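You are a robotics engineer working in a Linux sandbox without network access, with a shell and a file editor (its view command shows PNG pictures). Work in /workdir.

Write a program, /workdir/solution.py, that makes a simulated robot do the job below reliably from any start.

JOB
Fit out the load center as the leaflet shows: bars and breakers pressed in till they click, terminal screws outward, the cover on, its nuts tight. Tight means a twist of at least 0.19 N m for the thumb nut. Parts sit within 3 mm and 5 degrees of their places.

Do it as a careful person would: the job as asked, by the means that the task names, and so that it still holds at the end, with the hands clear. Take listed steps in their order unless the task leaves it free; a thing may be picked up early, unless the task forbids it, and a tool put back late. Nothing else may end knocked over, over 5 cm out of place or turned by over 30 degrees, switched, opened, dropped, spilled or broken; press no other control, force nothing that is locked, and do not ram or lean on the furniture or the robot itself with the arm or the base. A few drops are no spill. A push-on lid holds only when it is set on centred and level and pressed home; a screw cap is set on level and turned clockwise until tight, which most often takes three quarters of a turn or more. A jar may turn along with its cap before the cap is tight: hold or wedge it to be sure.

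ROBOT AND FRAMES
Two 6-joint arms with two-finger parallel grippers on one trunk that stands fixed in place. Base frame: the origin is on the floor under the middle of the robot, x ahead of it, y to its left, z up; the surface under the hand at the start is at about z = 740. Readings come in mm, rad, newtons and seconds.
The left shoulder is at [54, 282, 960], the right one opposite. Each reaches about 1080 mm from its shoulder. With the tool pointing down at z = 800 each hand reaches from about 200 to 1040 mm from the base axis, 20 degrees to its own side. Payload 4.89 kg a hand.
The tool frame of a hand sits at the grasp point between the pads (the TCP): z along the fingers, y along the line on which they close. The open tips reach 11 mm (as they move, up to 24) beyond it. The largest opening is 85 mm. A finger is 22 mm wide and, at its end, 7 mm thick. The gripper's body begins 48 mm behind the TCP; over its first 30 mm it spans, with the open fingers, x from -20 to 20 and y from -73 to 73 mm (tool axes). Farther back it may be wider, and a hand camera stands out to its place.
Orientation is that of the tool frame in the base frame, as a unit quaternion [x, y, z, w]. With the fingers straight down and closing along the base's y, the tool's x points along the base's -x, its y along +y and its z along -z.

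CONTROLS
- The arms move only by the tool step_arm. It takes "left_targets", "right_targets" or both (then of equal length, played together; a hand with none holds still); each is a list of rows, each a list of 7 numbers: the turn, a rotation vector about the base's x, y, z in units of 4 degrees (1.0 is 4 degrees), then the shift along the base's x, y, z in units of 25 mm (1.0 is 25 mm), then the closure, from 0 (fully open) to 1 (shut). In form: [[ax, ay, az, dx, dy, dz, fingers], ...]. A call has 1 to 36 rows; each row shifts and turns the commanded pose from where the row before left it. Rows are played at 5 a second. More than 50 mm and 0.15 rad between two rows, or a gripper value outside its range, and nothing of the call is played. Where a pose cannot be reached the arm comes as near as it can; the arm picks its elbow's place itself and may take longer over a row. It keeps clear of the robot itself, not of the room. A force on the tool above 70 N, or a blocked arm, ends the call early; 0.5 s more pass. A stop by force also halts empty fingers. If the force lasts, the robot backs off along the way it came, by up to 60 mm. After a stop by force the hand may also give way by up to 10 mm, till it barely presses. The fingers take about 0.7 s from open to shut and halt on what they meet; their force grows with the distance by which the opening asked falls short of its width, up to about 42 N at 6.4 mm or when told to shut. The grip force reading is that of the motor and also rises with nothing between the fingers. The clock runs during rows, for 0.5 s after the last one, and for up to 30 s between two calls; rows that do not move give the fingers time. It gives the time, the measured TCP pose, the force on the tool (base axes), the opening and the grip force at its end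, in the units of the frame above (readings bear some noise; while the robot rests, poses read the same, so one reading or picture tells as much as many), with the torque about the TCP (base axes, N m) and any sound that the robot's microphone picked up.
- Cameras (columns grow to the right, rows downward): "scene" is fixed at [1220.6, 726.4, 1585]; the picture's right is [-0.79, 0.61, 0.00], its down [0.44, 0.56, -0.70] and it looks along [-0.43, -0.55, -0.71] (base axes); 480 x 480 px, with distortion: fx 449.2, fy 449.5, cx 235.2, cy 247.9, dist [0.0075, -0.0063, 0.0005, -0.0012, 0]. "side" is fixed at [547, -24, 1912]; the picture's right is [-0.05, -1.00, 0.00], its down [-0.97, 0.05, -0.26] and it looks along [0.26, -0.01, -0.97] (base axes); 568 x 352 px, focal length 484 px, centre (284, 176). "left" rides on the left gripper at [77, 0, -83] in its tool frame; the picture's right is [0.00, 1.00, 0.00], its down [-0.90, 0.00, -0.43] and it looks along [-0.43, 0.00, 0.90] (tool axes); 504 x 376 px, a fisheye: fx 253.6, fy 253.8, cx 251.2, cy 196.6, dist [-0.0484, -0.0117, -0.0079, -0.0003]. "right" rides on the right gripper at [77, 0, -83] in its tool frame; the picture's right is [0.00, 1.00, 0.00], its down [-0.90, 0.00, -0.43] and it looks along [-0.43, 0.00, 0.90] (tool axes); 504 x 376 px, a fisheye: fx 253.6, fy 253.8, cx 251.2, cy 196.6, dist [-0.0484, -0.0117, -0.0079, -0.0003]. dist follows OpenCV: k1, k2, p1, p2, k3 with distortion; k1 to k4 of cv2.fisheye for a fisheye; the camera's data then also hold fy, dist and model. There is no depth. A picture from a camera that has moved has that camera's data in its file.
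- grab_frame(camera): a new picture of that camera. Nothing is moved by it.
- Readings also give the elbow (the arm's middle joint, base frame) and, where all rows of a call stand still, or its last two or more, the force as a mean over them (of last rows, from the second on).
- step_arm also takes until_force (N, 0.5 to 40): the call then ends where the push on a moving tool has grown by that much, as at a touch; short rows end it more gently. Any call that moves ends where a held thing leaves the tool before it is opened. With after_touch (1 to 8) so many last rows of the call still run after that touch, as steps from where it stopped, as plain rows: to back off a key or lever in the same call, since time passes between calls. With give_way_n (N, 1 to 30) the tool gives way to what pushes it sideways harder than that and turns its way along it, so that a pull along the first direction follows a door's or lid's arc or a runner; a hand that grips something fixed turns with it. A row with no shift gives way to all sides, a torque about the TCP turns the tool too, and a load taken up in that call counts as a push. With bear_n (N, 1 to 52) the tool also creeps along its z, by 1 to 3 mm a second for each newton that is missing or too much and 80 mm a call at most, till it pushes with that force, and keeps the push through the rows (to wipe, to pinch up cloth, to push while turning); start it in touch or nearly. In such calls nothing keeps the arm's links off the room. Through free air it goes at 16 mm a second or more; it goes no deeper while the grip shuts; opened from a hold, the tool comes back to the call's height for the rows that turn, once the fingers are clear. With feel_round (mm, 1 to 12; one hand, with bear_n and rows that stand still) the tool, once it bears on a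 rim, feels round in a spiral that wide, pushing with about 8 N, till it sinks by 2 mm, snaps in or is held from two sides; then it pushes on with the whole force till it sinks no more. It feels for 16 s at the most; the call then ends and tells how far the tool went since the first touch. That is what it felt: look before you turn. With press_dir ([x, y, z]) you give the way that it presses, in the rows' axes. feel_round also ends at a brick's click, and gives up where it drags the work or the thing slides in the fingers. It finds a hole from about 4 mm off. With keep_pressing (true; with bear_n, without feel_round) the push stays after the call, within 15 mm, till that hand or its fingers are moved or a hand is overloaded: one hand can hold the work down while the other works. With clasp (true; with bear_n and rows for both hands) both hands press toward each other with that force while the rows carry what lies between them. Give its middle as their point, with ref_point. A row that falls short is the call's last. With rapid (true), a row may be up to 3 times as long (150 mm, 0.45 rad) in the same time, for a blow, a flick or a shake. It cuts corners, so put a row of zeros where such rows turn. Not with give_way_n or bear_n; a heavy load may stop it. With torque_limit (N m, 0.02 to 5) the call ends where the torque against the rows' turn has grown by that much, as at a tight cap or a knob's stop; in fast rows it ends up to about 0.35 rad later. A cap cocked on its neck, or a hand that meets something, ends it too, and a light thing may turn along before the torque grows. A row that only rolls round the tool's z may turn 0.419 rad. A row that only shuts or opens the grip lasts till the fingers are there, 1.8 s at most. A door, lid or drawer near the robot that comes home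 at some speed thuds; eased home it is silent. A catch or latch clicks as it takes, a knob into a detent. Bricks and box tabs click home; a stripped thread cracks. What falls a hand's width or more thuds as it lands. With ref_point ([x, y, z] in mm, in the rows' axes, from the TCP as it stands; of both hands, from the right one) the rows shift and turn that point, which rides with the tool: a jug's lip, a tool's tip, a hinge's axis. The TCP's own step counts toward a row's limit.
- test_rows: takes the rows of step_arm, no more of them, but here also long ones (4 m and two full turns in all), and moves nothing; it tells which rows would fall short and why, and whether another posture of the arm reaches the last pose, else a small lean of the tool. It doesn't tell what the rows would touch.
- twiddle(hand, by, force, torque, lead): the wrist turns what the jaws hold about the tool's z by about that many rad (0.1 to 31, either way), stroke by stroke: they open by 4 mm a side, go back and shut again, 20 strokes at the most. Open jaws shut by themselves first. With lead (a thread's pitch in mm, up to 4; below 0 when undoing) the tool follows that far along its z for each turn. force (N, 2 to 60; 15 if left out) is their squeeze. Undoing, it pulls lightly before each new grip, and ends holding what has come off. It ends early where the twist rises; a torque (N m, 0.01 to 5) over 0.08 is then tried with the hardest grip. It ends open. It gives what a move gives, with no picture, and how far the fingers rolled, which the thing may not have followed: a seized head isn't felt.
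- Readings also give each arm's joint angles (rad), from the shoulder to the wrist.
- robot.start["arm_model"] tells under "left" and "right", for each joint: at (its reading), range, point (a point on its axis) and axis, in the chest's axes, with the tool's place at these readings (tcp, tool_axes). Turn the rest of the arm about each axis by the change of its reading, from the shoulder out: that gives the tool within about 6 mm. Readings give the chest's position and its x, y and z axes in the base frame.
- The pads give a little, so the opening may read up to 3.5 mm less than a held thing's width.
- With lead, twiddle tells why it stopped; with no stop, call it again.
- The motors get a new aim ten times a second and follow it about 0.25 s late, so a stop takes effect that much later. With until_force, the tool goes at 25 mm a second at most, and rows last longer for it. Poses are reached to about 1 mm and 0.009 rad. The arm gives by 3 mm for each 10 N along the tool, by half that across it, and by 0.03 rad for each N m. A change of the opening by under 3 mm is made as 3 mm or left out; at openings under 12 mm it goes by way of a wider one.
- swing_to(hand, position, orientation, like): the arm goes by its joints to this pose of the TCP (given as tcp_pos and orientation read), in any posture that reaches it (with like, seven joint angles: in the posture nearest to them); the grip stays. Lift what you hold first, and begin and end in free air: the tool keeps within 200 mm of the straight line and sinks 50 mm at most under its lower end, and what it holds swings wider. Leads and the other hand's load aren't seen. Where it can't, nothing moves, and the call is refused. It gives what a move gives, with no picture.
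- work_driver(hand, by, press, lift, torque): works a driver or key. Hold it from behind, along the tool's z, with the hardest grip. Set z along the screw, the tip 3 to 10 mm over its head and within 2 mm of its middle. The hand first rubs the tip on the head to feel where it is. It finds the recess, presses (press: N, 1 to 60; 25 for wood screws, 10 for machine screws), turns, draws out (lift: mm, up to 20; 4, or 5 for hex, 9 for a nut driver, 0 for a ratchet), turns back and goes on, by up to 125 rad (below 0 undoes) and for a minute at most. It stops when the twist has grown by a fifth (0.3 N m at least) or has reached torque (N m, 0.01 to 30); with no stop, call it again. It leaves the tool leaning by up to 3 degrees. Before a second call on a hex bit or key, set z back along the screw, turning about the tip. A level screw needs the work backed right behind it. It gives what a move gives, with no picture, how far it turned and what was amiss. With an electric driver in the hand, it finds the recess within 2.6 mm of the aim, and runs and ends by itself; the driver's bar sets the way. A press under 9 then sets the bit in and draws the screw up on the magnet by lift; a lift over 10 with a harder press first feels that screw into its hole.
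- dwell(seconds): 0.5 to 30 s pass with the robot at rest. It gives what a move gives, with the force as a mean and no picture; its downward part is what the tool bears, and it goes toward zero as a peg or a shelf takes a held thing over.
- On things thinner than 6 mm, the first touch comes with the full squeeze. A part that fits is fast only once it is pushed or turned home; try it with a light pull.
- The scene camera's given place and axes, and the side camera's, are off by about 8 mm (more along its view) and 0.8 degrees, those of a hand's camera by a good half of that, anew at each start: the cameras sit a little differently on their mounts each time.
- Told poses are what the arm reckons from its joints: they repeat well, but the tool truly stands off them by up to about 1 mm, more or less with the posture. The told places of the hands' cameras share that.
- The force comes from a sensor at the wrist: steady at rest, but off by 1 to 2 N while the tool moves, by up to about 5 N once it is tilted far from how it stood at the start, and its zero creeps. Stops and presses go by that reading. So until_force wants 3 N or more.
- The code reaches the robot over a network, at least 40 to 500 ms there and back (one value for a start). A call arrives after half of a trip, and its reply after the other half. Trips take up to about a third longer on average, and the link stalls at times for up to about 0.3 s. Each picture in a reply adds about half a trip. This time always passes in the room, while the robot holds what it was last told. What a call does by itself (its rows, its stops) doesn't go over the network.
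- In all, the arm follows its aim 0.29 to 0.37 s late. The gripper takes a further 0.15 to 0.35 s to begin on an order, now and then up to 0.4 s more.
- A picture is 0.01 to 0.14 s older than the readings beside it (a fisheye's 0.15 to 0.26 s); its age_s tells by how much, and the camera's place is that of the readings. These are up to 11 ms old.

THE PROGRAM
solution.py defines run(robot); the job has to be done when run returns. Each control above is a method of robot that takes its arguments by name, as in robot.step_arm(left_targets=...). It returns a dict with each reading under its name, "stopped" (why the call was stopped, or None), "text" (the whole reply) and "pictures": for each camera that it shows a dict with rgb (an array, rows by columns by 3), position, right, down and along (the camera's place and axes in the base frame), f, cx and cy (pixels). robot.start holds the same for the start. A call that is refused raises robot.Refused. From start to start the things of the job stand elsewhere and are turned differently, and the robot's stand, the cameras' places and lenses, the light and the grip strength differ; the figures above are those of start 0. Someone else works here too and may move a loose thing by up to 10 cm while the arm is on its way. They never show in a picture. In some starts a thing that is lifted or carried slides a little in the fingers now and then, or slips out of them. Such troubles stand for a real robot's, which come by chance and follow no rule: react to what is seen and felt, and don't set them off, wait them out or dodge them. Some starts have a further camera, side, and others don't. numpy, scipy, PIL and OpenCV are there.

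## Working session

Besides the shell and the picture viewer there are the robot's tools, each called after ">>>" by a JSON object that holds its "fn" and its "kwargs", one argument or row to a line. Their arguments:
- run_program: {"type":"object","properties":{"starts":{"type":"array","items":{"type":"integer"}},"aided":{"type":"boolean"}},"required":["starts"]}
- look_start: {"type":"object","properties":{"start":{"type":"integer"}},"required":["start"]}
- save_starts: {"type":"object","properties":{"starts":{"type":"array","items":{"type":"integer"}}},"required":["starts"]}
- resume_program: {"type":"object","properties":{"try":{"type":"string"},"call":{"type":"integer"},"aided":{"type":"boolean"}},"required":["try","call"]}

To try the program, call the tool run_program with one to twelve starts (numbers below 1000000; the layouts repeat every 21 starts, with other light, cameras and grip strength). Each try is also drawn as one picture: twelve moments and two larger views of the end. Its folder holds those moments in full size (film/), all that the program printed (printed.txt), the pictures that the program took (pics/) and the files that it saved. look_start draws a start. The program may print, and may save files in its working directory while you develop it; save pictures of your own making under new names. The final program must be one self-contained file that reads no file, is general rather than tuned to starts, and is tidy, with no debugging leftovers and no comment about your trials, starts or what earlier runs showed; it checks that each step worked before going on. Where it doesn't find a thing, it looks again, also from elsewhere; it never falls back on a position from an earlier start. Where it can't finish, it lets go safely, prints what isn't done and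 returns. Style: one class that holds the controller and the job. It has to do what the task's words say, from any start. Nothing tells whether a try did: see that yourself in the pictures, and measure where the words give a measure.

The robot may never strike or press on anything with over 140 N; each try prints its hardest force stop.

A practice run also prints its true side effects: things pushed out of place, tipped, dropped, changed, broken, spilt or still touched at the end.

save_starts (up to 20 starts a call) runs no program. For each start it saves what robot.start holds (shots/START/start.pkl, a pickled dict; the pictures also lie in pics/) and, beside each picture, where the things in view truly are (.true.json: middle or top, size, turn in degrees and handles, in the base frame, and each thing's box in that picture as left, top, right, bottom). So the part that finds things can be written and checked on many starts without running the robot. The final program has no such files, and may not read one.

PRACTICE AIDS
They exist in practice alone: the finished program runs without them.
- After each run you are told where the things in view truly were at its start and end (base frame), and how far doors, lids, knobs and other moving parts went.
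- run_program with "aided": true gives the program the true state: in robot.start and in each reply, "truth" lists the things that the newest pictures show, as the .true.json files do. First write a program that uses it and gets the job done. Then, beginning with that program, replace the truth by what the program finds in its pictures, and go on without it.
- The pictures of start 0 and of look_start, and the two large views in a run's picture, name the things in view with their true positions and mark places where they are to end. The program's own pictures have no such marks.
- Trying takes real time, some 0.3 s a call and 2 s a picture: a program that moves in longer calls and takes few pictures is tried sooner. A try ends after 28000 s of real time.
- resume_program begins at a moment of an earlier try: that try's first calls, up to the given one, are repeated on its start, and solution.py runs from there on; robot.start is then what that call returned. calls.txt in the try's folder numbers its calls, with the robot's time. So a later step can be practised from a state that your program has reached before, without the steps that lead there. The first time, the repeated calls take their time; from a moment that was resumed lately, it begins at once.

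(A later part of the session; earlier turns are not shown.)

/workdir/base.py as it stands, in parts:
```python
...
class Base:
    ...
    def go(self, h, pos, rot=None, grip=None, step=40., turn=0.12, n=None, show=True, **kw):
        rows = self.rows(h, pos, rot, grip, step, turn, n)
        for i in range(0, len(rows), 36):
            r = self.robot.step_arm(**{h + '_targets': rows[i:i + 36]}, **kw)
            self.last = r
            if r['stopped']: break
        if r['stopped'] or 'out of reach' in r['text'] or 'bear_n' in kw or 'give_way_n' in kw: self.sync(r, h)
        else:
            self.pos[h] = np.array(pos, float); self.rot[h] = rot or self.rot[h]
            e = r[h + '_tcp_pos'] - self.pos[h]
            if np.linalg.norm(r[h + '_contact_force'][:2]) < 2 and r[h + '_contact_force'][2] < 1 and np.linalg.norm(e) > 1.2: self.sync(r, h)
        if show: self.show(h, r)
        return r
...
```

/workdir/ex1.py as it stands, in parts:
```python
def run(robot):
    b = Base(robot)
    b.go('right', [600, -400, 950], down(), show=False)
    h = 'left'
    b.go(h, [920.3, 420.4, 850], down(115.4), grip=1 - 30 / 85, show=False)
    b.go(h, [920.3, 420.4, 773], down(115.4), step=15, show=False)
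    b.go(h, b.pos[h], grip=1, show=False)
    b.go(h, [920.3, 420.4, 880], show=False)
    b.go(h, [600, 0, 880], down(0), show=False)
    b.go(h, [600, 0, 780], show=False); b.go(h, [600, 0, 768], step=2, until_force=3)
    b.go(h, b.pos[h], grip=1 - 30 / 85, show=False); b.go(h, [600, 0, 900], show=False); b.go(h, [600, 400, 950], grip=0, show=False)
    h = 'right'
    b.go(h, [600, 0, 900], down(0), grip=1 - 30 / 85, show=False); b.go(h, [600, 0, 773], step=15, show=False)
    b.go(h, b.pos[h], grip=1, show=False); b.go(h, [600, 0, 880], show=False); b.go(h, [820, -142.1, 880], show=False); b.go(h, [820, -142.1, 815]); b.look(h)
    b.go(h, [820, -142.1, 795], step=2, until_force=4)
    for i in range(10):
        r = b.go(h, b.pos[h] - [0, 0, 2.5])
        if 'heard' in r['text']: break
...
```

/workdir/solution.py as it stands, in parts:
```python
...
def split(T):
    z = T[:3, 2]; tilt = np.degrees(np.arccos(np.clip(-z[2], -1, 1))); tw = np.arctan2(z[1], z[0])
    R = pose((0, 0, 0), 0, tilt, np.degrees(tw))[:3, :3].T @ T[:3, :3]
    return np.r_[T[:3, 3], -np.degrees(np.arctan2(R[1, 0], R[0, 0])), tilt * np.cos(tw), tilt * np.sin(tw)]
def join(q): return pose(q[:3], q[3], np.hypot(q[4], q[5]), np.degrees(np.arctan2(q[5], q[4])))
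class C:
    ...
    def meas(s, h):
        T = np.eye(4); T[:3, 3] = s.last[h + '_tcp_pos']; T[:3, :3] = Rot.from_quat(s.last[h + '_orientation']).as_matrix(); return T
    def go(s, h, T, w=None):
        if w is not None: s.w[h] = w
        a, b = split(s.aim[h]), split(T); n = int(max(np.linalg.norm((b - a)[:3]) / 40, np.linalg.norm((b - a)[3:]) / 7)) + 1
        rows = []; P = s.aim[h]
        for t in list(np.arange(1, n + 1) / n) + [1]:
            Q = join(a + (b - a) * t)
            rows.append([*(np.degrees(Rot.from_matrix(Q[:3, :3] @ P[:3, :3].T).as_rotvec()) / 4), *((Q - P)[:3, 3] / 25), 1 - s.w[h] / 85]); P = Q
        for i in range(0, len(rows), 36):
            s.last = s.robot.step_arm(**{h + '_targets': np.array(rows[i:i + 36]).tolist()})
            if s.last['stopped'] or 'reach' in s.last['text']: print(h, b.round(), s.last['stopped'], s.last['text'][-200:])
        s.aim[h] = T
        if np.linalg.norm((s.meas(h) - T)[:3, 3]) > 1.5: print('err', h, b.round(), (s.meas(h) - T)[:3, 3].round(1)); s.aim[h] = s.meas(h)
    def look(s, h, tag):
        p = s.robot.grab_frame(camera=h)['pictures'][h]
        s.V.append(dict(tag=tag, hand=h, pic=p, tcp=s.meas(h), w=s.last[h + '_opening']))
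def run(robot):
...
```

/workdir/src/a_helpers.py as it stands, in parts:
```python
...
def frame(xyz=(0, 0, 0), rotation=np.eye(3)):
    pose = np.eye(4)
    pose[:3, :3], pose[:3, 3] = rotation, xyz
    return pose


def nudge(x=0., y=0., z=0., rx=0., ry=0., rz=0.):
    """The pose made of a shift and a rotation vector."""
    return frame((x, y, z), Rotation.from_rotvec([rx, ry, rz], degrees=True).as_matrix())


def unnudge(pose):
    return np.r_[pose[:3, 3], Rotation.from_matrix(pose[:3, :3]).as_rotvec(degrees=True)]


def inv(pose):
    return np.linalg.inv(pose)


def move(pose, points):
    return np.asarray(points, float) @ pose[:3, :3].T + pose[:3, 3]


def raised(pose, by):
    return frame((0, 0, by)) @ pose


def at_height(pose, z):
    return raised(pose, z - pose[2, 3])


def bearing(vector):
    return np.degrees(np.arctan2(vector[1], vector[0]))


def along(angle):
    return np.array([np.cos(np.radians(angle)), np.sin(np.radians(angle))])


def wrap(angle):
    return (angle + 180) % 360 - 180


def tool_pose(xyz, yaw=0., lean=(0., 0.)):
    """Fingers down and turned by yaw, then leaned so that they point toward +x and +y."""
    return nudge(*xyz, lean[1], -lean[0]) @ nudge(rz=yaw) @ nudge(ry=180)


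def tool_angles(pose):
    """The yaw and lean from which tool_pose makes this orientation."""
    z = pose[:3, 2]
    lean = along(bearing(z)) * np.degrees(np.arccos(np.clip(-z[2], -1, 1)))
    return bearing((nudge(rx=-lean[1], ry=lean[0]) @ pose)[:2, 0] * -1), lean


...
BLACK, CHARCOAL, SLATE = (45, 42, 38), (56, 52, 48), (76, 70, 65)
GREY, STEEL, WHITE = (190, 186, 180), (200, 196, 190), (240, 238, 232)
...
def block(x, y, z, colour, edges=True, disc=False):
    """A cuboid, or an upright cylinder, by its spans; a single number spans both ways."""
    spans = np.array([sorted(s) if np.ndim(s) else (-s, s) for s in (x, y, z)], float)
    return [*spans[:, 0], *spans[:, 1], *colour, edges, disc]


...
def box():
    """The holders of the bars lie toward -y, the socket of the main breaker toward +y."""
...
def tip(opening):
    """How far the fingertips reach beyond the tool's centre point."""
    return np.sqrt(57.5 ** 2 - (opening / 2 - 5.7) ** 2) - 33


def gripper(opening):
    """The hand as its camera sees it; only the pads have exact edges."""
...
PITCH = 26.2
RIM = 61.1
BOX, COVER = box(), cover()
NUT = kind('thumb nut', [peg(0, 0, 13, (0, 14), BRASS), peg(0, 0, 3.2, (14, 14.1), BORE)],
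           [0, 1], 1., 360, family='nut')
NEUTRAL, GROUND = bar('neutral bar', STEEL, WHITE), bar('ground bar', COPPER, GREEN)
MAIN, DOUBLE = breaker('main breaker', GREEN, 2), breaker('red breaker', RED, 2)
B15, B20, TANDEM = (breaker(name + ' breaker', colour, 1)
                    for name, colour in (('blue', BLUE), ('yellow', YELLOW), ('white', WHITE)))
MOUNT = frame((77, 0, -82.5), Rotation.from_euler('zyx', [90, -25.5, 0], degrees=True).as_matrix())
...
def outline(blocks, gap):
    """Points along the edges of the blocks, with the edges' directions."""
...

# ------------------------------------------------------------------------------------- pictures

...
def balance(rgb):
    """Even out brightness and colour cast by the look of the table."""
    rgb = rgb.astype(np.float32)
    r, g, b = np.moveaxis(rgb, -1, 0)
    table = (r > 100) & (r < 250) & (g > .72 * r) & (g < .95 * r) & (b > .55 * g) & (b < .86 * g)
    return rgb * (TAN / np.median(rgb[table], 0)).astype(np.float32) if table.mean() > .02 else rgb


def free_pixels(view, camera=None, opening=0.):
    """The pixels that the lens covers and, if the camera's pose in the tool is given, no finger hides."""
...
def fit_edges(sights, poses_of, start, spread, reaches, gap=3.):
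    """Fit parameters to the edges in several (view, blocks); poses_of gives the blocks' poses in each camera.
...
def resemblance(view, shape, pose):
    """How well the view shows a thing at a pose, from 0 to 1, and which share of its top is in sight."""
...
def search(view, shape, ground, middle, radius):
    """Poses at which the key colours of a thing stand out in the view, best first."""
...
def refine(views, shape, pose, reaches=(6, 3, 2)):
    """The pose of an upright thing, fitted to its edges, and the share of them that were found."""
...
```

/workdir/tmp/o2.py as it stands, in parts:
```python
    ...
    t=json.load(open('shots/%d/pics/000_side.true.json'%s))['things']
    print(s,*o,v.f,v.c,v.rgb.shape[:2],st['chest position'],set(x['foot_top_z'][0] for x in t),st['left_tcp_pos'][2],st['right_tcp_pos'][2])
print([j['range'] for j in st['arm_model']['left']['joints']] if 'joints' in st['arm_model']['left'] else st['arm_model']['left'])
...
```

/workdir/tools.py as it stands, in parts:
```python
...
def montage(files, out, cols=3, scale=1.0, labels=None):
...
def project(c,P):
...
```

```bash
cd /workdir && cat > src/b_job.py <<'E'


def identify(view, shape, guess):
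    """The thing near a guessed pose, whichever way round it stands, with the quality of the match."""
    parts = []
    for turn in (0, 90, 180, 270) if shape.family == 'breaker' else (0,):
        pose, matched = refine([view], shape, guess @ nudge(rz=turn))
        alike, in_sight = resemblance(view, shape, pose)
        parts.append(SimpleNamespace(shape=shape, pose=pose, alike=alike,
                                     quality=matched * min(1, alike / .5) * min(1, in_sight / .7)))
    return max(parts, key=lambda part: part.quality + part.alike / 2)


def within(part, point, margin=0.):
    return (np.abs(move(inv(part.pose), point)[:2]) < part.shape.half + margin).all()


# ---------------------------------------------------------------------------------------- grips

def hull(opening):
    """Points on the outside of the hand, its camera and its wrist."""
    blocks = np.vstack([gripper(opening), block((30, 102), 24, (-125, -72), BLACK), block(45, 45, (-200, -120), BLACK)])
    blocks[:, 9] = 1
    return outline(blocks, 6.)[0]


def room(points, parts):
    """The least distance from the points to the parts, each taken as solid down to the table."""
    least = np.inf
    for part in parts:
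        local = move(inv(part.pose), points)[:, None]
        solids = BOX_SOLIDS if part.shape is BOX else part.shape.blocks
        beyond = np.maximum(solids[:, :3] - [0, 0, 100] - local, local - solids[:, 3:6])
        least = min(least, np.linalg.norm(np.maximum(beyond, 0), axis=-1).min())
    return least


def grip(turn, width, gap, height, pitch=0, ahead=0., roll=0, final=True):
    """A way to take a thing: the pads close along its y, turned by turn, with their tips at a height.

    The hand leans by pitch about the closing line. With roll, the pads tip the thing over by that
    much as they close. A final grip is one with which the thing can be fitted.
    """
    tool = nudge(rz=turn) @ nudge(ahead, 0, height, ry=180 - pitch) @ nudge(z=-tip(width))
    rise = 12 * np.cos(np.radians(roll)) + width / 2 * abs(np.sin(np.radians(roll)))
    return SimpleNamespace(tool=tool, rolled=nudge(z=rise, rx=roll) @ nudge(z=-12), width=width,
                           opening=width + 2 * gap, final=final and not pitch and not roll,
                           cost=np.hypot(pitch, 1.2 * roll) - gap)


def grips(shape):
    leans = range(-40, 41, 5)
    if shape.family == 'breaker':
        return ([grip(turn, 44, 6, 45.8) for turn in (90, -90)] +
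                [grip(turn, 2 * shape.half[1], gap, 34, pitch, pitch / 5, final=False)
                 for turn in (0, 180) for pitch in leans for gap in (3.5, 7)])
    if shape.family == 'bar':
        return [grip(turn, 12, 8, 8.6, pitch, roll=roll) for turn in (0, 180) for pitch in leans[2:-2] for roll in leans[1:-1]]
    if shape.family == 'nut':
        return [grip(turn, 26, gap, 2 + 11 * abs(np.sin(np.radians(pitch))), pitch, pitch / 8)
                for turn in range(0, 360, 15) for pitch in leans for gap in (4, 8)]
    return [grip(turn, 11.5, 10, 13.5) for turn in (90, -90)]


# -------------------------------------------------------------------------------------- the job

def seat(shape, x, y, z, yaw=0, bias=(0, 0)):
    """A place in the box; bias is the side on which there is more room for the thing going in."""
    return SimpleNamespace(shape=shape, pose=nudge(x, y, z, rz=yaw), bias=np.array(bias, float))


def breaker_row(side, shapes):
    seats, edge = [], 3 * PITCH
    for shape in shapes:
        width = 2 * shape.half[1] + 1.2
        seats.append(seat(shape, side * 41, edge - width / 2, 14, 90 - side * 90, (side * .9, -.4 if seats else 0)))
        edge -= width
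    return seats


LEAFLET = [seat(NEUTRAL, 0, -106, 31), seat(GROUND, 0, -142.3, 31), seat(MAIN, 0, 122.1, 14),
           *breaker_row(1, [DOUBLE, B20, B15, TANDEM, B20]), *breaker_row(-1, [B20, B15, DOUBLE, TANDEM, B15]),
           seat(COVER, 0, 0, RIM),
           *[seat(NUT, x, y, RIM + 2.6) for x, y in ((-97, 152), (97, -152), (97, 152), (-97, -152))]]
BOX_SOLIDS = np.array([block(115, 170, (0, 66), GREY), block(101, 156, (0, 80), GREY), block(12, 194, (0, 6), GREY)], float)
SIDES = {'left': 1, 'right': -1}
OPEN, SHUT = 85., 0.
TABLE = 740.
CLEAR = 92.          # things travel this high over the table, above the studs and the toggles
GOOD = .72           # the quality from which a match in a picture is believed
NUT_TORQUE = .28


class Fitter:
    """Moves the arms, keeps track of the loose parts, and fits them in the order of the leaflet."""

    def __init__(self, robot):
        self.robot = robot
        self.reading = robot.start
        self.aim = {hand: self.tool(hand) for hand in SIDES}
        self.jaws = dict.fromkeys(SIDES, OPEN)
        self.camera, self.box = {}, {}
        self.loose = []
        self.held = None
        self.todo = list(LEAFLET)
        self.clicks = 0

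    # ------------------------------------------------------------------------------------ arms

    def tool(self, hand):
        return frame(self.reading[hand + '_tcp_pos'], Rotation.from_quat(self.reading[hand + '_orientation']).as_matrix())

    def force(self, hand):
        return np.array(self.reading[hand + '_contact_force'], float)

    def take_reading(self, reply):
        self.reading = reply
        heard = [line for line in reply['text'].splitlines() if line.startswith('heard')]
        self.clicks += any('snap' in line or 'click' in line for line in heard)

    def posture(self, hand, pose):
        """The arm's stretch from shoulder to wrist at a pose of the tool, and the bearing of the arm."""
        side, fingers = SIDES[hand], pose[:3, 2]
        wrist = pose[:3, 3] - 242 * fingers - self.robot.start['chest position'] - [60, 420 * side, 0]
        heading = bearing(wrist) + side * np.degrees(np.arcsin(134 / max(np.hypot(*wrist[:2]), 134)))
        across = np.r_[along(heading + 90), 0]
        ahead = np.cross(fingers, across)
        return np.linalg.norm(wrist + side * 134 * across - 100 * ahead / np.linalg.norm(ahead)), heading

    def wrist_roll(self, hand, pose):
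        return wrap(tool_angles(pose)[0] - self.posture(hand, pose)[1])

    def reaches(self, hand, *poses):
        return all(self.posture(hand, pose)[0] < 814 and abs(self.wrist_roll(hand, pose)) < 160 for pose in poses)

    def go(self, hand, *goals, pace=45., touch=None):
        """Move through the goals at pace mm a row, or till a touch of that force. True if it got there."""
        def coordinates(pose):
            return np.r_[pose[:3, 3], self.posture(hand, pose)[1] + self.wrist_roll(hand, pose), tool_angles(pose)[1]]
        rows, last = [], self.aim[hand]
        for goal in goals:
            start, way = coordinates(last), coordinates(goal) - coordinates(last)
            count = int(max(np.linalg.norm(way[:3]) / pace, np.linalg.norm(way[3:]) / 7)) + 1
            for point in start + np.outer(np.arange(1, count + 1) / count, way):
                pose = tool_pose(point[:3], point[3], point[4:])
                rows.append([*unnudge(pose @ inv(last))[3:] / 4, *(pose - last)[:3, 3] / 25, 1 - self.jaws[hand] / OPEN])
                last = pose
        guard = {'until_force': touch} if touch else {}
        for first in range(0, len(rows), 36):
            self.take_reading(self.robot.step_arm(**{hand + '_targets': np.array(rows[first:first + 36]).tolist()}, **guard))
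            if self.reading['stopped'] or 'out of reach' in self.reading['text']:
                self.aim[hand] = self.tool(hand)
                return False
        self.aim[hand] = last
        return True

    def settle(self, hand, goal, near=.8, square=.5):
        """In free air, correct the tool's pose till it is within near mm and square degrees of the goal."""
        for _ in range(4):
            miss = unnudge(inv(goal) @ self.tool(hand))
            if np.linalg.norm(miss[:3]) < near and np.abs(miss[3:]).max() < square:
                break
            self.aim[hand] = self.tool(hand)
            self.go(hand, raised(goal, 3), goal)

    def set_jaws(self, hand, opening):
        self.jaws[hand] = opening
        self.go(hand, self.aim[hand])

    def travel_height(self, hand):
        below = 30 if self.held is None or self.held.hand != hand else self.held.grip.tool[2, 3]
        return TABLE + CLEAR + max(30, below)

    def travel(self, hand, goal):
        """Up, across over everything on the table, and to the goal; the other hand makes room first."""
        for other in SIDES:
            if other != hand and np.linalg.norm((self.aim[other] - self.rest(other))[:3, 3]) > 30:
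                self.cross(other, self.rest(other))
        return self.cross(hand, goal)

    def cross(self, hand, goal):
        way = [at_height(pose, max(pose[2, 3], self.travel_height(hand))) for pose in (self.aim[hand], goal)]
        return self.go(hand, *way, goal, pace=45 if self.held is None else 32)

    @staticmethod
    def rest(hand):
        return tool_pose((500, 520 * SIDES[hand], TABLE + 230))

    # ---------------------------------------------------------------------------------- seeing

    def look(self, hand):
        picture = self.robot.grab_frame(camera=hand)['pictures'][hand]
        u, _, vt = np.linalg.svd(np.array([picture['right'], picture['down'], picture['along']], float).T)
        view = SimpleNamespace(rgb=balance(picture['rgb']), f=np.array([picture['f'], picture['fy']]),
                               c=np.array([picture['cx'], picture['cy']]), k=np.array(picture['dist']), hand=hand,
                               tool=frame(self.reading[hand + '_tcp_pos'], u @ vt @ MOUNT[:3, :3].T))
        view.pose = view.tool @ self.camera.get(hand, MOUNT)
        view.free = free_pixels(view, self.camera.get(hand), self.reading[hand + '_opening'])
        return view

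    def look_from(self, hand, pose):
        self.travel(hand, pose)
        self.go(hand, pose)
        return self.look(hand)

    def calibrate(self, hand):
        """Find how the camera sits on the hand, from the fingers and the box, and where the box stands."""
        for spot in ((470, 0), (400, 0), (470, 80 * SIDES[hand])):
            self.camera.pop(hand, None)
            fingers = []
            for opening in (43., OPEN):
                self.jaws[hand] = opening
                fingers.append((self.look_from(hand, tool_pose((*spot, TABLE + 140))), gripper(self.reading[hand + '_opening'])))
            offset, matched = fit_edges(fingers, lambda v: [inv(MOUNT @ nudge(*v))] * 2, np.zeros(6),
                                        (6, 6, 6, .3, .3, .3), (30, 20, 12, 6, 3, 2), 1.5)
            self.camera[hand] = MOUNT @ nudge(*offset)
            if matched < GOOD:
                continue
            view = self.look_from(hand, tool_pose((spot[0] + 290, spot[1], TABLE + 250)))
            guesses = [refine([view], BOX, guess, (8, 4, 2)) for _, guess in search(view, BOX, TABLE, view.tool[:3, 3], 300)[:3]]
            pose, matched = max(guesses, key=lambda guess: guess[1], default=(None, 0))
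            if matched < .6:
                continue
            views = [view] + [self.look_from(hand, tool_pose(pose[:3, 3] + [-10, 0, 160], yaw)) for yaw in range(-120, 121, 60)]

            def poses_of(v):
                camera = MOUNT @ nudge(*v[:6])
                return [inv(camera)] * 2 + [inv(each.tool @ camera) @ pose @ nudge(*v[6:9], rz=v[9]) for each in views]
            values, matched = fit_edges(fingers + [(each, BOX.blocks) for each in views], poses_of, np.r_[offset, 0, 0, 0, 0],
                                        (6, 6, 6, .5, .5, .5, 10, 10, 10, 3), (6, 4, 3, 2, 2))
            if matched > .6:
                self.camera[hand] = MOUNT @ nudge(*values[:6])
                self.box[hand] = SimpleNamespace(shape=BOX, pose=pose @ nudge(*values[6:9], rz=values[9]))
                return True
        return False

    def ground(self, hand):
        return self.box[hand].pose[2, 3]

    def spot(self, view, middle, radius):
        """The loose parts that the view shows round a point, best first."""
        found = []
        for shape in {id(place.shape): place.shape for place in self.todo}.values():
            guesses = [guess for _, guess in search(view, shape, self.ground(view.hand), middle, radius)
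                       if not within(self.box[view.hand], guess[:3, 3], 6)]
            found += [identify(view, shape, guess) for guess in guesses[:6]]
        found = [part for part in found if part.quality > GOOD and not within(self.box[view.hand], part.pose[:3, 3], 6)]
        return self.distinct(found)

    @staticmethod
    def distinct(parts):
        kept = []
        for part in sorted(parts, key=lambda part: -part.quality - (part.shape is COVER)):
            if not any(within(other, part.pose[:3, 3], 4) for other in kept):
                kept.append(part)
        return kept

    def update(self, view, middle, radius):
        """Take what the view shows in place of what was thought to stand there."""
        found = self.spot(view, middle, radius)
        self.loose = found + [old for old in self.loose
                              if not any(within(new, old.pose[:3, 3], 4) or within(old, new.pose[:3, 3], 4) and old.shape is not COVER
                                         for new in found)]
        return found

    def survey(self, shift=0):
        """Look over the whole table afresh; shift picks other places to look from."""
        found = []
        for hand, side in SIDES.items():
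            for x, y, lean in ((610, 110, 0), (650, 400, 0), (800, 270, 0), (840, 490, 0), (1010, 400, 20), (990, 170, 25)):
                self.jaws[hand] = OPEN
                view = self.look_from(hand, tool_pose((x - abs(shift), side * (y + shift), TABLE + 230), 0, (lean, 0)))
                found += self.spot(view, view.pose[:3, 3] + [60, 0, 0], 240)
        self.loose = self.distinct(found)

    def measure_hold(self):
        """See how the held thing lies in the fingers."""
        held = self.held
        view, pivot = self.look(held.hand), nudge(z=tip(held.grip.width) - 6)

        def placed(v):
            return pivot @ nudge(*v) @ inv(pivot) @ held.pose
        values, matched = fit_edges([(view, held.shape.blocks)], lambda v: [inv(self.camera[held.hand]) @ placed(v)],
                                    np.zeros(6), (3, .3, 3, .3, 4, .3), (12, 6, 3, 2), 2.)
        held.seen = values, matched
        return matched

    # -------------------------------------------------------------------------------- planning

    def seat_tool(self, hand, place, way):
        """The pose of the thing in its place that the hand reaches best with this grip, or None."""
        turns = range(0, 360, 15 if place.shape is NUT else 360 // place.shape.symmetry)
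        poses = [self.box[hand].pose @ place.pose @ nudge(rz=turn) for turn in turns]
        pose = min(poses, key=lambda pose: abs(self.wrist_roll(hand, pose @ way.tool)))
        tool = pose @ way.tool
        return pose if self.reaches(hand, tool, at_height(tool, TABLE + CLEAR + max(30, way.tool[2, 3]))) else None

    def plan(self, part, place):
        """The best hand and grip for a part: one that can fit it, else one that can bring it nearer."""
        others = [other for other in self.loose if other is not part and np.linalg.norm((other.pose - part.pose)[:3, 3]) < 400]
        options = []
        for hand in SIDES:
            for way in grips(part.shape):
                tool = part.pose @ way.rolled @ way.tool
                if self.reaches(hand, tool, at_height(tool, TABLE + CLEAR + max(30, way.tool[2, 3]))):
                    direct = way.final and self.seat_tool(hand, place, way) is not None
                    cost = way.cost + 100 * (not direct) + abs(self.wrist_roll(hand, tool)) / 20 + self.posture(hand, tool)[0] / 100
                    options.append(SimpleNamespace(part=part, hand=hand, grip=way, tool=tool, direct=direct, cost=cost))
        best = None
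        for option in sorted(options, key=lambda option: option.cost):
            if best is not None and option.cost > best.cost:
                break
            points = move(option.tool, hull(option.grip.opening))
            lift = max(0, self.ground(option.hand) + 1.5 - points[:, 2].min())
            clearance = room(points, others + [self.box[option.hand]])
            option.tool, option.cost = raised(option.tool, lift), option.cost + 5 * max(0, 8 - clearance) + 3 * lift
            if lift < 2.5 and clearance > 1.5 and (best is None or option.cost < best.cost):
                best = option
        return best

    def choose(self, place):
        plans = [self.plan(part, place) for part in self.loose if part.shape is place.shape]
        return min((plan for plan in plans if plan), key=lambda plan: plan.cost - 100 * min(plan.part.quality, .85), default=None)

    # -------------------------------------------------------------------------------- handling

    def holds(self):
        return abs(self.reading[self.held.hand + '_opening'] - self.held.grip.width) < 4

    def pick(self, plan, place):
        """Look closely at the part, take it and lift it. True if it is in the hand."""
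        for _ in range(3):
            hand, part = plan.hand, plan.part
            self.jaws[hand] = plan.grip.opening
            view = self.look_from(hand, at_height(plan.tool, self.travel_height(hand)))
            self.loose = [other for other in self.loose if other is not part]
            found = [new for new in self.update(view, part.pose[:3, 3], 130) if new.shape is part.shape]
            found = [new for new in found if np.linalg.norm((new.pose - part.pose)[:3, 3]) < 20]
            plan = self.plan(found[0], place) if found else None
            if plan is None:
                self.look_round(hand, part.pose[:3, 3])
                return False
            if plan.hand == hand and np.linalg.norm((plan.tool - self.aim[hand])[:2, 3]) < 20:
                break
        hand = plan.hand
        self.jaws[hand] = plan.grip.opening
        above = at_height(plan.tool, self.travel_height(hand))
        self.travel(hand, above)
        self.settle(hand, above)
        arrived = self.go(hand, plan.tool, pace=5, touch=6)
        if arrived or self.tool(hand)[2, 3] < plan.tool[2, 3] + 2:
            self.set_jaws(hand, SHUT)
            self.held = SimpleNamespace(hand=hand, shape=plan.part.shape, grip=plan.grip, pose=inv(plan.grip.tool))
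            if self.holds():
                self.loose = [other for other in self.loose if other is not plan.part]
                self.go(hand, raised(self.aim[hand], 12), pace=6)
                return True
            self.held = None
            self.set_jaws(hand, plan.grip.opening)
        self.go(hand, above, pace=15)
        return False

    def look_round(self, hand, point):
        """Look for things round a point from higher up."""
        self.jaws[hand] = OPEN
        for back, lean in ((0, 0), (60, 10), (110, 20), (160, 30), (250, 30)):
            pose = tool_pose((point[0] - back, point[1], TABLE + 220), 0, (lean, 0))
            if self.reaches(hand, pose):
                self.update(self.look_from(hand, pose), point, 220)
                return

    def let_go(self):
        hand, opening = self.held.hand, self.held.grip.opening
        self.held = None
        self.aim[hand] = raised(self.tool(hand), max(0, self.force(hand)[2]) * .05)
        self.go(hand, self.aim[hand])
        self.set_jaws(hand, opening)
        self.go(hand, at_height(self.aim[hand], max(self.travel_height(hand), self.aim[hand][2, 3] + 30)), pace=15)

    def set_down(self):
        """Stand the held thing upright on a free spot in front of the box, where both hands reach it."""
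        held, hand = self.held, self.held.hand
        others = self.loose + [self.box[hand]]
        spots = [move(self.box[hand].pose, (x, y, 0)) for x in (-230, -270, -310) for y in range(-120, 121, 30)]
        spot = max(spots, key=lambda spot: min(room(spot[None], others), 110 + held.shape.half.min()) - np.abs(spot - spots[4]).sum() / 20)
        pose = nudge(*spot, rz=bearing((self.aim[hand] @ held.pose)[:2, 0]))
        self.travel(hand, at_height(pose @ inv(held.pose), self.travel_height(hand)))
        if not self.holds():
            return False
        self.measure_hold()
        tool = pose @ inv(held.pose)
        if self.go(hand, raised(tool, 12), pace=5, touch=6):
            self.go(hand, raised(tool, -6), pace=1.5, touch=3)
        self.let_go()
        self.loose.append(SimpleNamespace(shape=held.shape, pose=pose, quality=1.))
        return True

    def lower(self, place, pose, slack, play):
        """Bring the held thing down into its place, shifting it by up to play till it gets within slack."""
        held, hand = self.held, self.held.hand
        self.travel(hand, at_height(pose @ inv(held.pose), self.travel_height(hand)))
        if not self.holds():
            return False
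        self.measure_hold()
        shifts = [(0, 0)] + [ring * play / 2 * along(angle) for ring in (1, 2) for angle in (0, 180, 90, 270, 45, 225, 135, 315)]
        height = self.aim[hand][2, 3]
        for shift in shifts:
            tool = frame(self.box[hand].pose[:3, :3] @ [*(place.bias + shift), 0]) @ pose @ inv(held.pose)
            self.go(hand, at_height(tool, height))
            self.settle(hand, at_height(tool, height))
            if height < tool[2, 3] + slack + 20 or self.go(hand, raised(tool, slack + 16), pace=4, touch=5):
                self.go(hand, raised(tool, -6), pace=2, touch=4)
            if not self.holds():
                return False
            if self.tool(hand)[2, 3] < tool[2, 3] + slack:
                return True
            height = self.tool(hand)[2, 3] + 6
            self.go(hand, at_height(self.aim[hand], height))
        return False

    def press(self, hand, clicks):
        """Push down, ever harder, till there is a new click."""
        while self.clicks == clicks and self.force(hand)[2] < 56 and self.aim[hand][2, 3] > self.tool(hand)[2, 3] - 35:
            if not self.go(hand, raised(self.aim[hand], -3)):
                break
        return self.clicks > clicks

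    def click_in(self, place, pose):
        clicks = self.clicks
        return self.lower(place, pose, 4, 2.4) and self.press(self.held.hand, clicks)

    def put_cover_on(self, place, pose):
        return self.lower(place, pose, 2.5, 2.)

    def screw_on(self, place, pose):
        hand = self.held.hand
        if not self.lower(place, pose, 11, 2.):
            return False
        for _ in range(6):
            self.take_reading(self.robot.twiddle(hand=hand, by=31, force=15, torque=NUT_TORQUE, lead=1.))
            self.aim[hand] = self.tool(hand)
            self.jaws[hand] = self.reading[hand + '_opening']
            if 'twist' in (self.reading['stopped'] or ''):
                return True
        return False

    def fit(self, place):
        """Fetch a part for the place and fit it. True once it is fast."""
        shifts = [0, 50, -50]
        for _ in range(12):
            plan = self.choose(place)
            if plan is None:
                if not shifts:
                    return False
                self.survey(shifts.pop(0))
            elif self.pick(plan, place):
                pose = self.seat_tool(self.held.hand, place, self.held.grip) if self.held.grip.final else None
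                method = {'cover': self.put_cover_on, 'nut': self.screw_on}.get(place.shape.family, self.click_in)
                if pose is not None and method(place, pose):
                    self.let_go()
                    return True
                if not (self.holds() and self.set_down()):
                    return False
        return False

    def run(self):
        if all(self.calibrate(hand) for hand in SIDES):
            while self.todo and self.fit(self.todo[0]):
                self.todo.pop(0)
        for hand in SIDES:
            self.cross(hand, self.rest(hand))
        if self.todo:
            print('Not fitted:', ', '.join(place.shape.name for place in self.todo))


def run(robot):
    Fitter(robot).run()
E
cat > src/c_dev.py <<'E'


# ---- development hooks
import time as _time, traceback as _tb, pickle as _pk
np.set_printoptions(precision=1, suppress=True, linewidth=250)
_log = open('log.txt', 'w'); _depth = [0]; _views = []; _calls = [0]
def log(*a): print(' ' * _depth[0] + ' '.join(str(x) for x in a), file=_log, flush=True)
def _fmt(x):
    if isinstance(x, np.ndarray) and x.shape == (4, 4): return str(np.r_[x[:3, 3], tool_angles(x)[0], tool_angles(x)[1]]) if x[2, 2] < 0 else str(np.r_[x[:3, 3], bearing(x[:2, 0])])
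    if isinstance(x, SimpleNamespace):
        if hasattr(x, 'direct'): return '<%s %s direct=%s cost=%.0f open=%.0f %s>' % (x.hand, _fmt(x.part), x.direct, x.cost, x.grip.opening, _fmt(x.tool))
        if hasattr(x, 'shape'): return '<%s %s q=%.2f>' % (x.shape.name, _fmt(x.pose), getattr(x, 'quality', 0))
        return '<>'
    if isinstance(x, list): return '[' + ' '.join(_fmt(y) for y in x) + ']'
    return str(x)
def _wrap(name, args=True):
    f = getattr(Fitter, name)
    def g(self, *a, **k):
        log(name, 't%.0f' % self.reading['time_s'], 'call', _calls[0], *([_fmt(x) for x in a] if args else [])); _depth[0] += 1
        r = f(self, *a, **k); _depth[0] -= 1
        if r is not None: log('=>', name, _fmt(r))
        if name == 'measure_hold': log('   seen', self.held.shape.name, getattr(self.held, 'seen', ''), 'assumed', unnudge(self.aim[self.held.hand] @ self.held.pose)[:3], self._truth(self.held))
        if name == 'calibrate' and r: log('   cam', unnudge(inv(MOUNT) @ self.camera[a[0]]).round(2).tolist(), 'box', unnudge(self.box[a[0]].pose).round(2).tolist())
        if name == 'survey': [log('   ', _fmt(p)) for p in self.loose]
        return r
    setattr(Fitter, name, g)
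for _n in 'calibrate survey measure_hold pick look_round let_go set_down lower press fit update'.split() + globals().get('DEV_MORE', []):
    if hasattr(Fitter, _n): _wrap(_n, _n != 'update')
def _truth(self, held):
    T = self.tool(held.hand); c = move(T @ held.pose, (0, 0, held.shape.top / 2))
    L = [t for t in (getattr(self, '_tr', None) or []) if np.linalg.norm(t['centre'] - c) < 25]
    return [('true-assumed', (np.array(t['centre']) - c) @ T[:3, :3], 'yaw', round(wrap((t['yaw'] + 90 - bearing((T @ held.pose)[:2, 0])) * 2) / 2, 1), 'tilt', t['tilt']) for t in L]
Fitter._truth = _truth
class _Spy:
    def __init__(s, robot): s.r = robot; s.start = robot.start; s.Refused = robot.Refused; s.f = None
    def __getattr__(s, n):
        def g(**k):
            r = getattr(s.r, n)(**k); _calls[0] += 1
            tr = r.get('truth')
            if tr: s.f._tr = tr['things'] if isinstance(tr, dict) else tr
            if n == 'grab_frame': return r
            h = k.get('hand') or ('left' if 'left_targets' in k else 'right')
            T = frame(r[h + '_tcp_pos'], Rotation.from_quat(r[h + '_orientation']).as_matrix())
            extra = [l[:260] for l in r['text'].split('\n') if not l.startswith(('left_', 'right_', 'chest', 'time_s', 'left joints', 'right joints', 'truth', 'stopped'))]
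            st = r['stopped'] or ''
            log('.', _calls[0], n[:4], h[0], 'n%d' % len(k.get(h + '_targets', [])), 'u%s' % k.get('until_force', ''), _fmt(T), 'F', np.array(r[h + '_contact_force']), 'op', r[h + '_opening'], 'TOUCH' if 'until' in st or 'grown' in st and 'push' in st else st[:330], *extra)
            return r
        return g
_look = Fitter.look
def look(self, hand):
    v = _look(self, hand); _views.append(dict(call=_calls[0], hand=hand, rgb=np.clip(v.rgb, 0, 255).astype(np.uint8), f=v.f, c=v.c, k=v.k, tool=v.tool, pose=v.pose, w=self.reading[hand + '_opening'],
        held=None if self.held is None else (self.held.shape.name, self.held.pose, self.held.grip.width), truth=getattr(self, '_tr', None)))
    log('. %d look %d' % (_calls[0], len(_views) - 1)); return v
Fitter.look = look
def run(robot):
    spy = _Spy(robot); f = spy.f = Fitter(spy); t0 = _time.time()
    try: globals().get('DEV_RUN', Fitter.run)(f)
    except Exception: print(_tb.format_exc()[-900:]); log(_tb.format_exc())
    _pk.dump(dict(views=_views, camera=f.camera, box={h: b.pose for h, b in f.box.items()}), open('views.pkl', 'wb'))
    print('left', len(f.todo), 'pics', len(_views), 'cpu %.0f real %.0f' % (_time.process_time(), _time.time() - t0))
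E
cat > mk.sh <<'E'
#!/bin/bash
# mk.sh [extra.py]  -> development build ; mk.sh final -> clean build
cd /workdir
cat src/a_helpers.py src/b_job.py > core.py
if [ "$1" = final ]; then cp core.py solution.py; else cat core.py $1 src/c_dev.py > solution.py; fi
python3 -m py_compile solution.py
E
chmod +x mk.sh && ./mk.sh
cat > tmp/t_plan.py <<'E'
import sys; sys.path.insert(0,'/workdir')
from core import *
import pickle,json,glob,time
np.set_printoptions(precision=0,suppress=True,linewidth=220)
KS={'neutral bar':NEUTRAL,'ground bar':GROUND,'main breaker':MAIN,'double breaker':DOUBLE,'panel cover':COVER,'thumb nut':NUT,'branch breaker':B15}
for s in range(20):
    f=Fitter(SimpleNamespace(start=pickle.load(open('shots/%d/start.pkl'%s,'rb'))))
    f.box={h:SimpleNamespace(shape=BOX,pose=nudge(820,0,740)) for h in SIDES}
    T={}
    for fn in glob.glob('shots/%d/pics/*.true.json'%s):
        for t in json.load(open(fn))['things']: T[t['name'],tuple(t['centre'])]=t
    f.loose=[SimpleNamespace(shape=KS[t['name']],pose=nudge(*t['centre'][:2],740,rz=t['yaw']+90),quality=1) for t in T.values()]
    o=[]; t0=time.time()
    for pl in LEAFLET[:-2]:
        if pl.shape in (B20,TANDEM): pl=SimpleNamespace(**{**vars(pl),'shape':B15})
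        p=f.choose(pl)
        if p is None: o.append('NONE-'+pl.shape.name); continue
        o.append('%s%s%d/%d'%(p.hand[0],'D' if p.direct else '',np.linalg.norm(tool_angles(p.tool)[1])+.5,p.cost%100)); f.loose=[x for x in f.loose if x is not p.part]
    print(s,*o,'%.0fs'%(time.time()-t0))
print([(pl.shape.name[:3],[h[0] for h in SIDES if any(w.final and f.seat_tool(h,pl,w) is not None for w in grips(pl.shape))]) for pl in LEAFLET])
for x in range(1080,1160,10): 
    p=f.plan(SimpleNamespace(shape=NUT,pose=nudge(x,400,740)),LEAFLET[-1]); print(x,p and np.linalg.norm(tool_angles(p.tool)[1]).round(),end='; ')
E
python3 tmp/t_plan.py
```

```text
0 l0/3 l0/3 r5/6 r0/1 lD0/4 rD0/2 rD0/3 rD0/3 rD0/3 rD0/4 r5/17 rD0/4 rD0/4 lD0/99 l30/30 NONE-thumb nut 2s
1 l0/3 l25/31 r5/6 r0/2 r0/98 rD0/2 rD0/3 rD0/4 rD0/4 rD0/5 r10/31 rD0/5 rD0/5 lD0/99 lD0/0 l30/30 2s
2 l0/3 l5/8 r0/5 r5/6 lD0/3 rD0/1 rD0/2 rD0/3 rD0/3 rD0/4 r10/11 rD0/4 rD0/4 lD0/99 l20/25 l25/32 2s
3 l0/3 l5/9 r20/32 r15/16 lD0/3 rD0/1 rD0/3 rD0/4 rD0/4 rD0/4 r20/22 rD0/4 rD0/5 lD0/99 l15/15 l20/36 2s
4 l0/3 l5/9 r20/22 r0/2 lD0/3 rD0/1 rD0/2 rD0/3 rD0/4 rD0/5 r20/29 rD0/5 rD0/5 lD0/98 l15/14 l20/58 2s
5 l5/10 l0/3 r0/4 r5/6 lD0/4 rD0/1 rD0/3 rD0/3 rD0/4 rD0/4 r5/6 rD0/4 rD0/5 lD0/0 l15/15 l20/20 2s
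6 l0/3 l0/2 r10/11 r0/0 lD0/5 rD0/2 rD0/2 rD0/3 rD0/4 rD0/4 r15/16 rD0/4 rD0/5 lD0/99 l15/15 l25/64 2s
7 l0/3 l0/3 r0/4 r0/0 lD0/2 rD0/3 rD0/3 rD0/4 rD0/4 rD0/5 r15/16 rD0/5 r5/5 lD0/99 l25/25 l25/32 2s
8 l0/3 l0/2 r15/16 r0/2 lD0/2 rD0/2 rD0/2 rD0/3 rD0/4 rD0/4 r5/7 rD0/5 rD0/5 lD0/99 l30/30 l15/36 2s
9 l0/2 l0/3 r5/5 r5/7 lD0/2 rD0/2 rD0/3 rD0/3 rD0/3 rD0/4 r10/30 rD0/4 rD0/5 lD0/99 l20/20 l25/26 2s
10 l0/2 l0/1 r0/1 r25/26 lD0/4 rD0/2 rD0/3 rD0/3 rD0/4 rD0/4 NONE-red breaker rD0/4 rD0/5 lD0/98 l15/22 l25/25 2s
11 l0/2 l0/3 r0/1 r0/1 lD0/5 rD0/1 rD0/1 rD0/3 rD0/4 rD0/4 r5/6 rD0/4 rD0/5 lD0/98 l15/15 l20/20 2s
12 l0/2 l0/2 r0/1 r25/26 r0/98 rD0/1 rD0/3 rD0/4 rD0/5 rD0/5 r25/27 rD0/5 rD0/5 lD0/98 l20/20 l30/52 2s
13 l0/3 l25/33 r0/1 r0/6 lD0/5 rD0/2 rD0/3 rD0/3 rD0/4 rD0/5 r25/26 rD0/5 rD0/5 lD0/99 l10/10 l20/46 2s
14 l11/32 l0/3 r10/11 r0/1 lD0/5 rD0/2 rD0/2 rD0/3 rD0/4 rD0/4 r10/11 rD0/4 rD0/5 lD0/99 lD0/3 l35/35 2s
15 l0/3 l0/3 r5/6 r0/1 r0/98 rD0/3 rD0/3 rD0/4 rD0/4 rD0/4 r10/31 rD0/4 rD0/5 lD0/98 l20/20 l20/52 3s
16 l0/4 l0/3 r5/15 r0/1 lD0/5 rD0/2 rD0/2 rD0/3 rD0/4 rD0/4 r15/15 rD0/4 rD0/5 lD0/98 l15/19 l15/14 2s
17 l0/3 l0/4 r0/5 r0/1 lD0/2 rD0/3 rD0/3 rD0/3 rD0/3 rD0/5 r20/21 rD0/5 rD0/5 lD0/99 l20/22 l15/22 2s
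18 l0/2 l5/8 r0/4 r5/6 lD0/3 rD0/2 rD0/2 rD0/3 rD0/4 rD0/4 r5/6 rD0/4 rD0/5 lD0/98 l20/24 l20/46 2s
19 l0/2 l29/34 r0/1 r0/0 lD0/3 rD0/3 rD0/3 rD0/4 rD0/4 rD0/4 NONE-red breaker rD0/5 rD0/5 lD0/98 l15/15 l20/47 2s
[('neu', ['r']), ('gro', ['r']), ('mai', ['l']), ('red', ['l']), ('yel', ['l']), ('blu', ['r']), ('whi', ['r']), ('yel', ['r']), ('yel', ['l', 'r']), ('blu', ['l', 'r']), ('red', ['l', 'r']), ('whi', ['l', 'r']), ('blu', ['l', 'r']), ('cov', ['l', 'r']), ('thu', ['l', 'r']), ('thu', ['r']), ('thu', ['l']), ('thu', ['l', 'r'])]
1080 30.0; 1090 30.0; 1100 35.0; 1110 35.0; 1120 40.0; 1130 None; 1140 None; 1150 None; 
```

```bash
cd /workdir && cat > tmp/t_plan2.py <<'E'
import sys; sys.path.insert(0,'/workdir')
from core import *
import pickle,json,glob,time
np.set_printoptions(precision=0,suppress=True,linewidth=220)
for s,n in ((0,'thumb nut'),(10,'double breaker'),(19,'double breaker')):
    T={}
    for fn in glob.glob('shots/%d/pics/*.true.json'%s):
        for t in json.load(open(fn))['things']: T[t['name'],tuple(t['centre'])]=t
    print(s,[(t['name'][:6],t['centre'][:2],t['yaw']+90) for t in T.values() if t['name']==n or (s and t['centre'][0]>820 and t['centre'][1]<0)])
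f=Fitter(SimpleNamespace(start=pickle.load(open('shots/0/start.pkl','rb'))))
f.box={h:SimpleNamespace(shape=BOX,pose=nudge(820,0,740)) for h in SIDES}
print('nut plans: lean by position')
for x in range(1120,940,-20):
    print(x,*['%3s'%(lambda p:'--' if p is None else int(np.linalg.norm(tool_angles(p.tool)[1])+.5))(f.plan(SimpleNamespace(shape=NUT,pose=nudge(x,y,740)),LEAFLET[-1])) for y in range(340,20,-30)])
E
python3 tmp/t_plan2.py
```

```text
0 [('thumb ', [1004.0, 136.0], 5.0), ('thumb ', [1076.0, 228.0], 19.0)]
10 [('double', [953.0, -202.0], 13.0), ('branch', [841.0, -297.0], 17.0), ('branch', [860.0, -440.0], 10.0), ('branch', [834.0, -235.0], 5.0), ('double', [1050.0, -309.0], 4.0), ('branch', [827.0, -368.0], -27.0), ('main b', [946.0, -350.0], 6.0)]
19 [('double', [951.0, -211.0], 16.0), ('branch', [847.0, -292.0], -12.0), ('branch', [832.0, -400.0], 0.0), ('branch', [845.0, -236.0], 3.0), ('double', [874.0, -468.0], -2.0), ('branch', [857.0, -351.0], -3.0), ('main b', [962.0, -341.0], 15.0)]
nut plans: lean by position
1120  --  --  --  --  --  --  --  --  --  --  --
1100  35  35  35  40  40  --  --  --  --  --  --
1080  30  30  30  30  35  35  40  40  --  --  --
1060  25  25  25  25  25  30  30  40  40  40  --
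1040  20  20  20  20  20  25  25  30  30  35  40
1020  15  15  15  15  20  20  20  25  25  30  --
1000  10  10  10  10  15  15  15  20  --  --  --
980   5   5   5  10  10  10  15  --  --  --  --
960   0   0   0   5   5  20  --  --  --  --  --
```

```bash
cd /workdir && cat > tmp/o6.py <<'E'
import sys; sys.path.insert(0,'/workdir')
from tools import *
from scipy.spatial.transform import Rotation as Rot
C=[]
for s in range(20):
    st=pickle.load(open('shots/%d/start.pkl'%s,'rb')); c=st['pictures']['scene']
    for h in ('left','right'):
        p=np.array(st[h+'_tcp_pos']); d=p+[0,0,90]-c['position']; L=np.linalg.norm(d); uv=project(c,p+[0,0,90])
        if 50<uv[0]<c['rgb'].shape[1]-50 and 50<uv[1]<c['rgb'].shape[0]-50: C.append((abs(d[1])/L*(c['f']/L)**.5,s,h))
ims=[]
for _,s,h in sorted(C)[::-1][:4]:
    st=pickle.load(open('shots/%d/start.pkl'%s,'rb')); c=st['pictures']['scene']; p=np.array(st[h+'_tcp_pos']); R=Rot.from_quat(st[h+'_orientation'])
    X,Z=np.meshgrid(np.arange(-70,150,.5),np.arange(-220,50,.5)); P=R.apply(np.stack([X,0*X,Z],-1).reshape(-1,3))+p
    uv=project(c,P).reshape(*X.shape,2).astype(np.float32); im=cv2.remap(c['rgb'],uv[...,0],uv[...,1],cv2.INTER_CUBIC)
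    im=(255*(im/255.)**.55).astype(np.uint8)
    for x in range(-50,150,50): im[::6,(x+70)*2]=(0,255,255)
    for z in range(-200,50,50): im[(z+220)*2,::6]=(0,255,255)
    d=R.inv().apply(p-c['position']); print(s,h,(d/np.linalg.norm(d)).round(2)); ims.append(im[...,::-1].copy())
montage(ims,'tmp/m1.png',4)
E
python3 tmp/o6.py
```

```text
2 right [-0.06  0.87  0.48]
10 right [-0.04  0.81  0.59]
14 right [-0.28  0.77  0.57]
3 left [ 0.01 -0.89  0.46]
```

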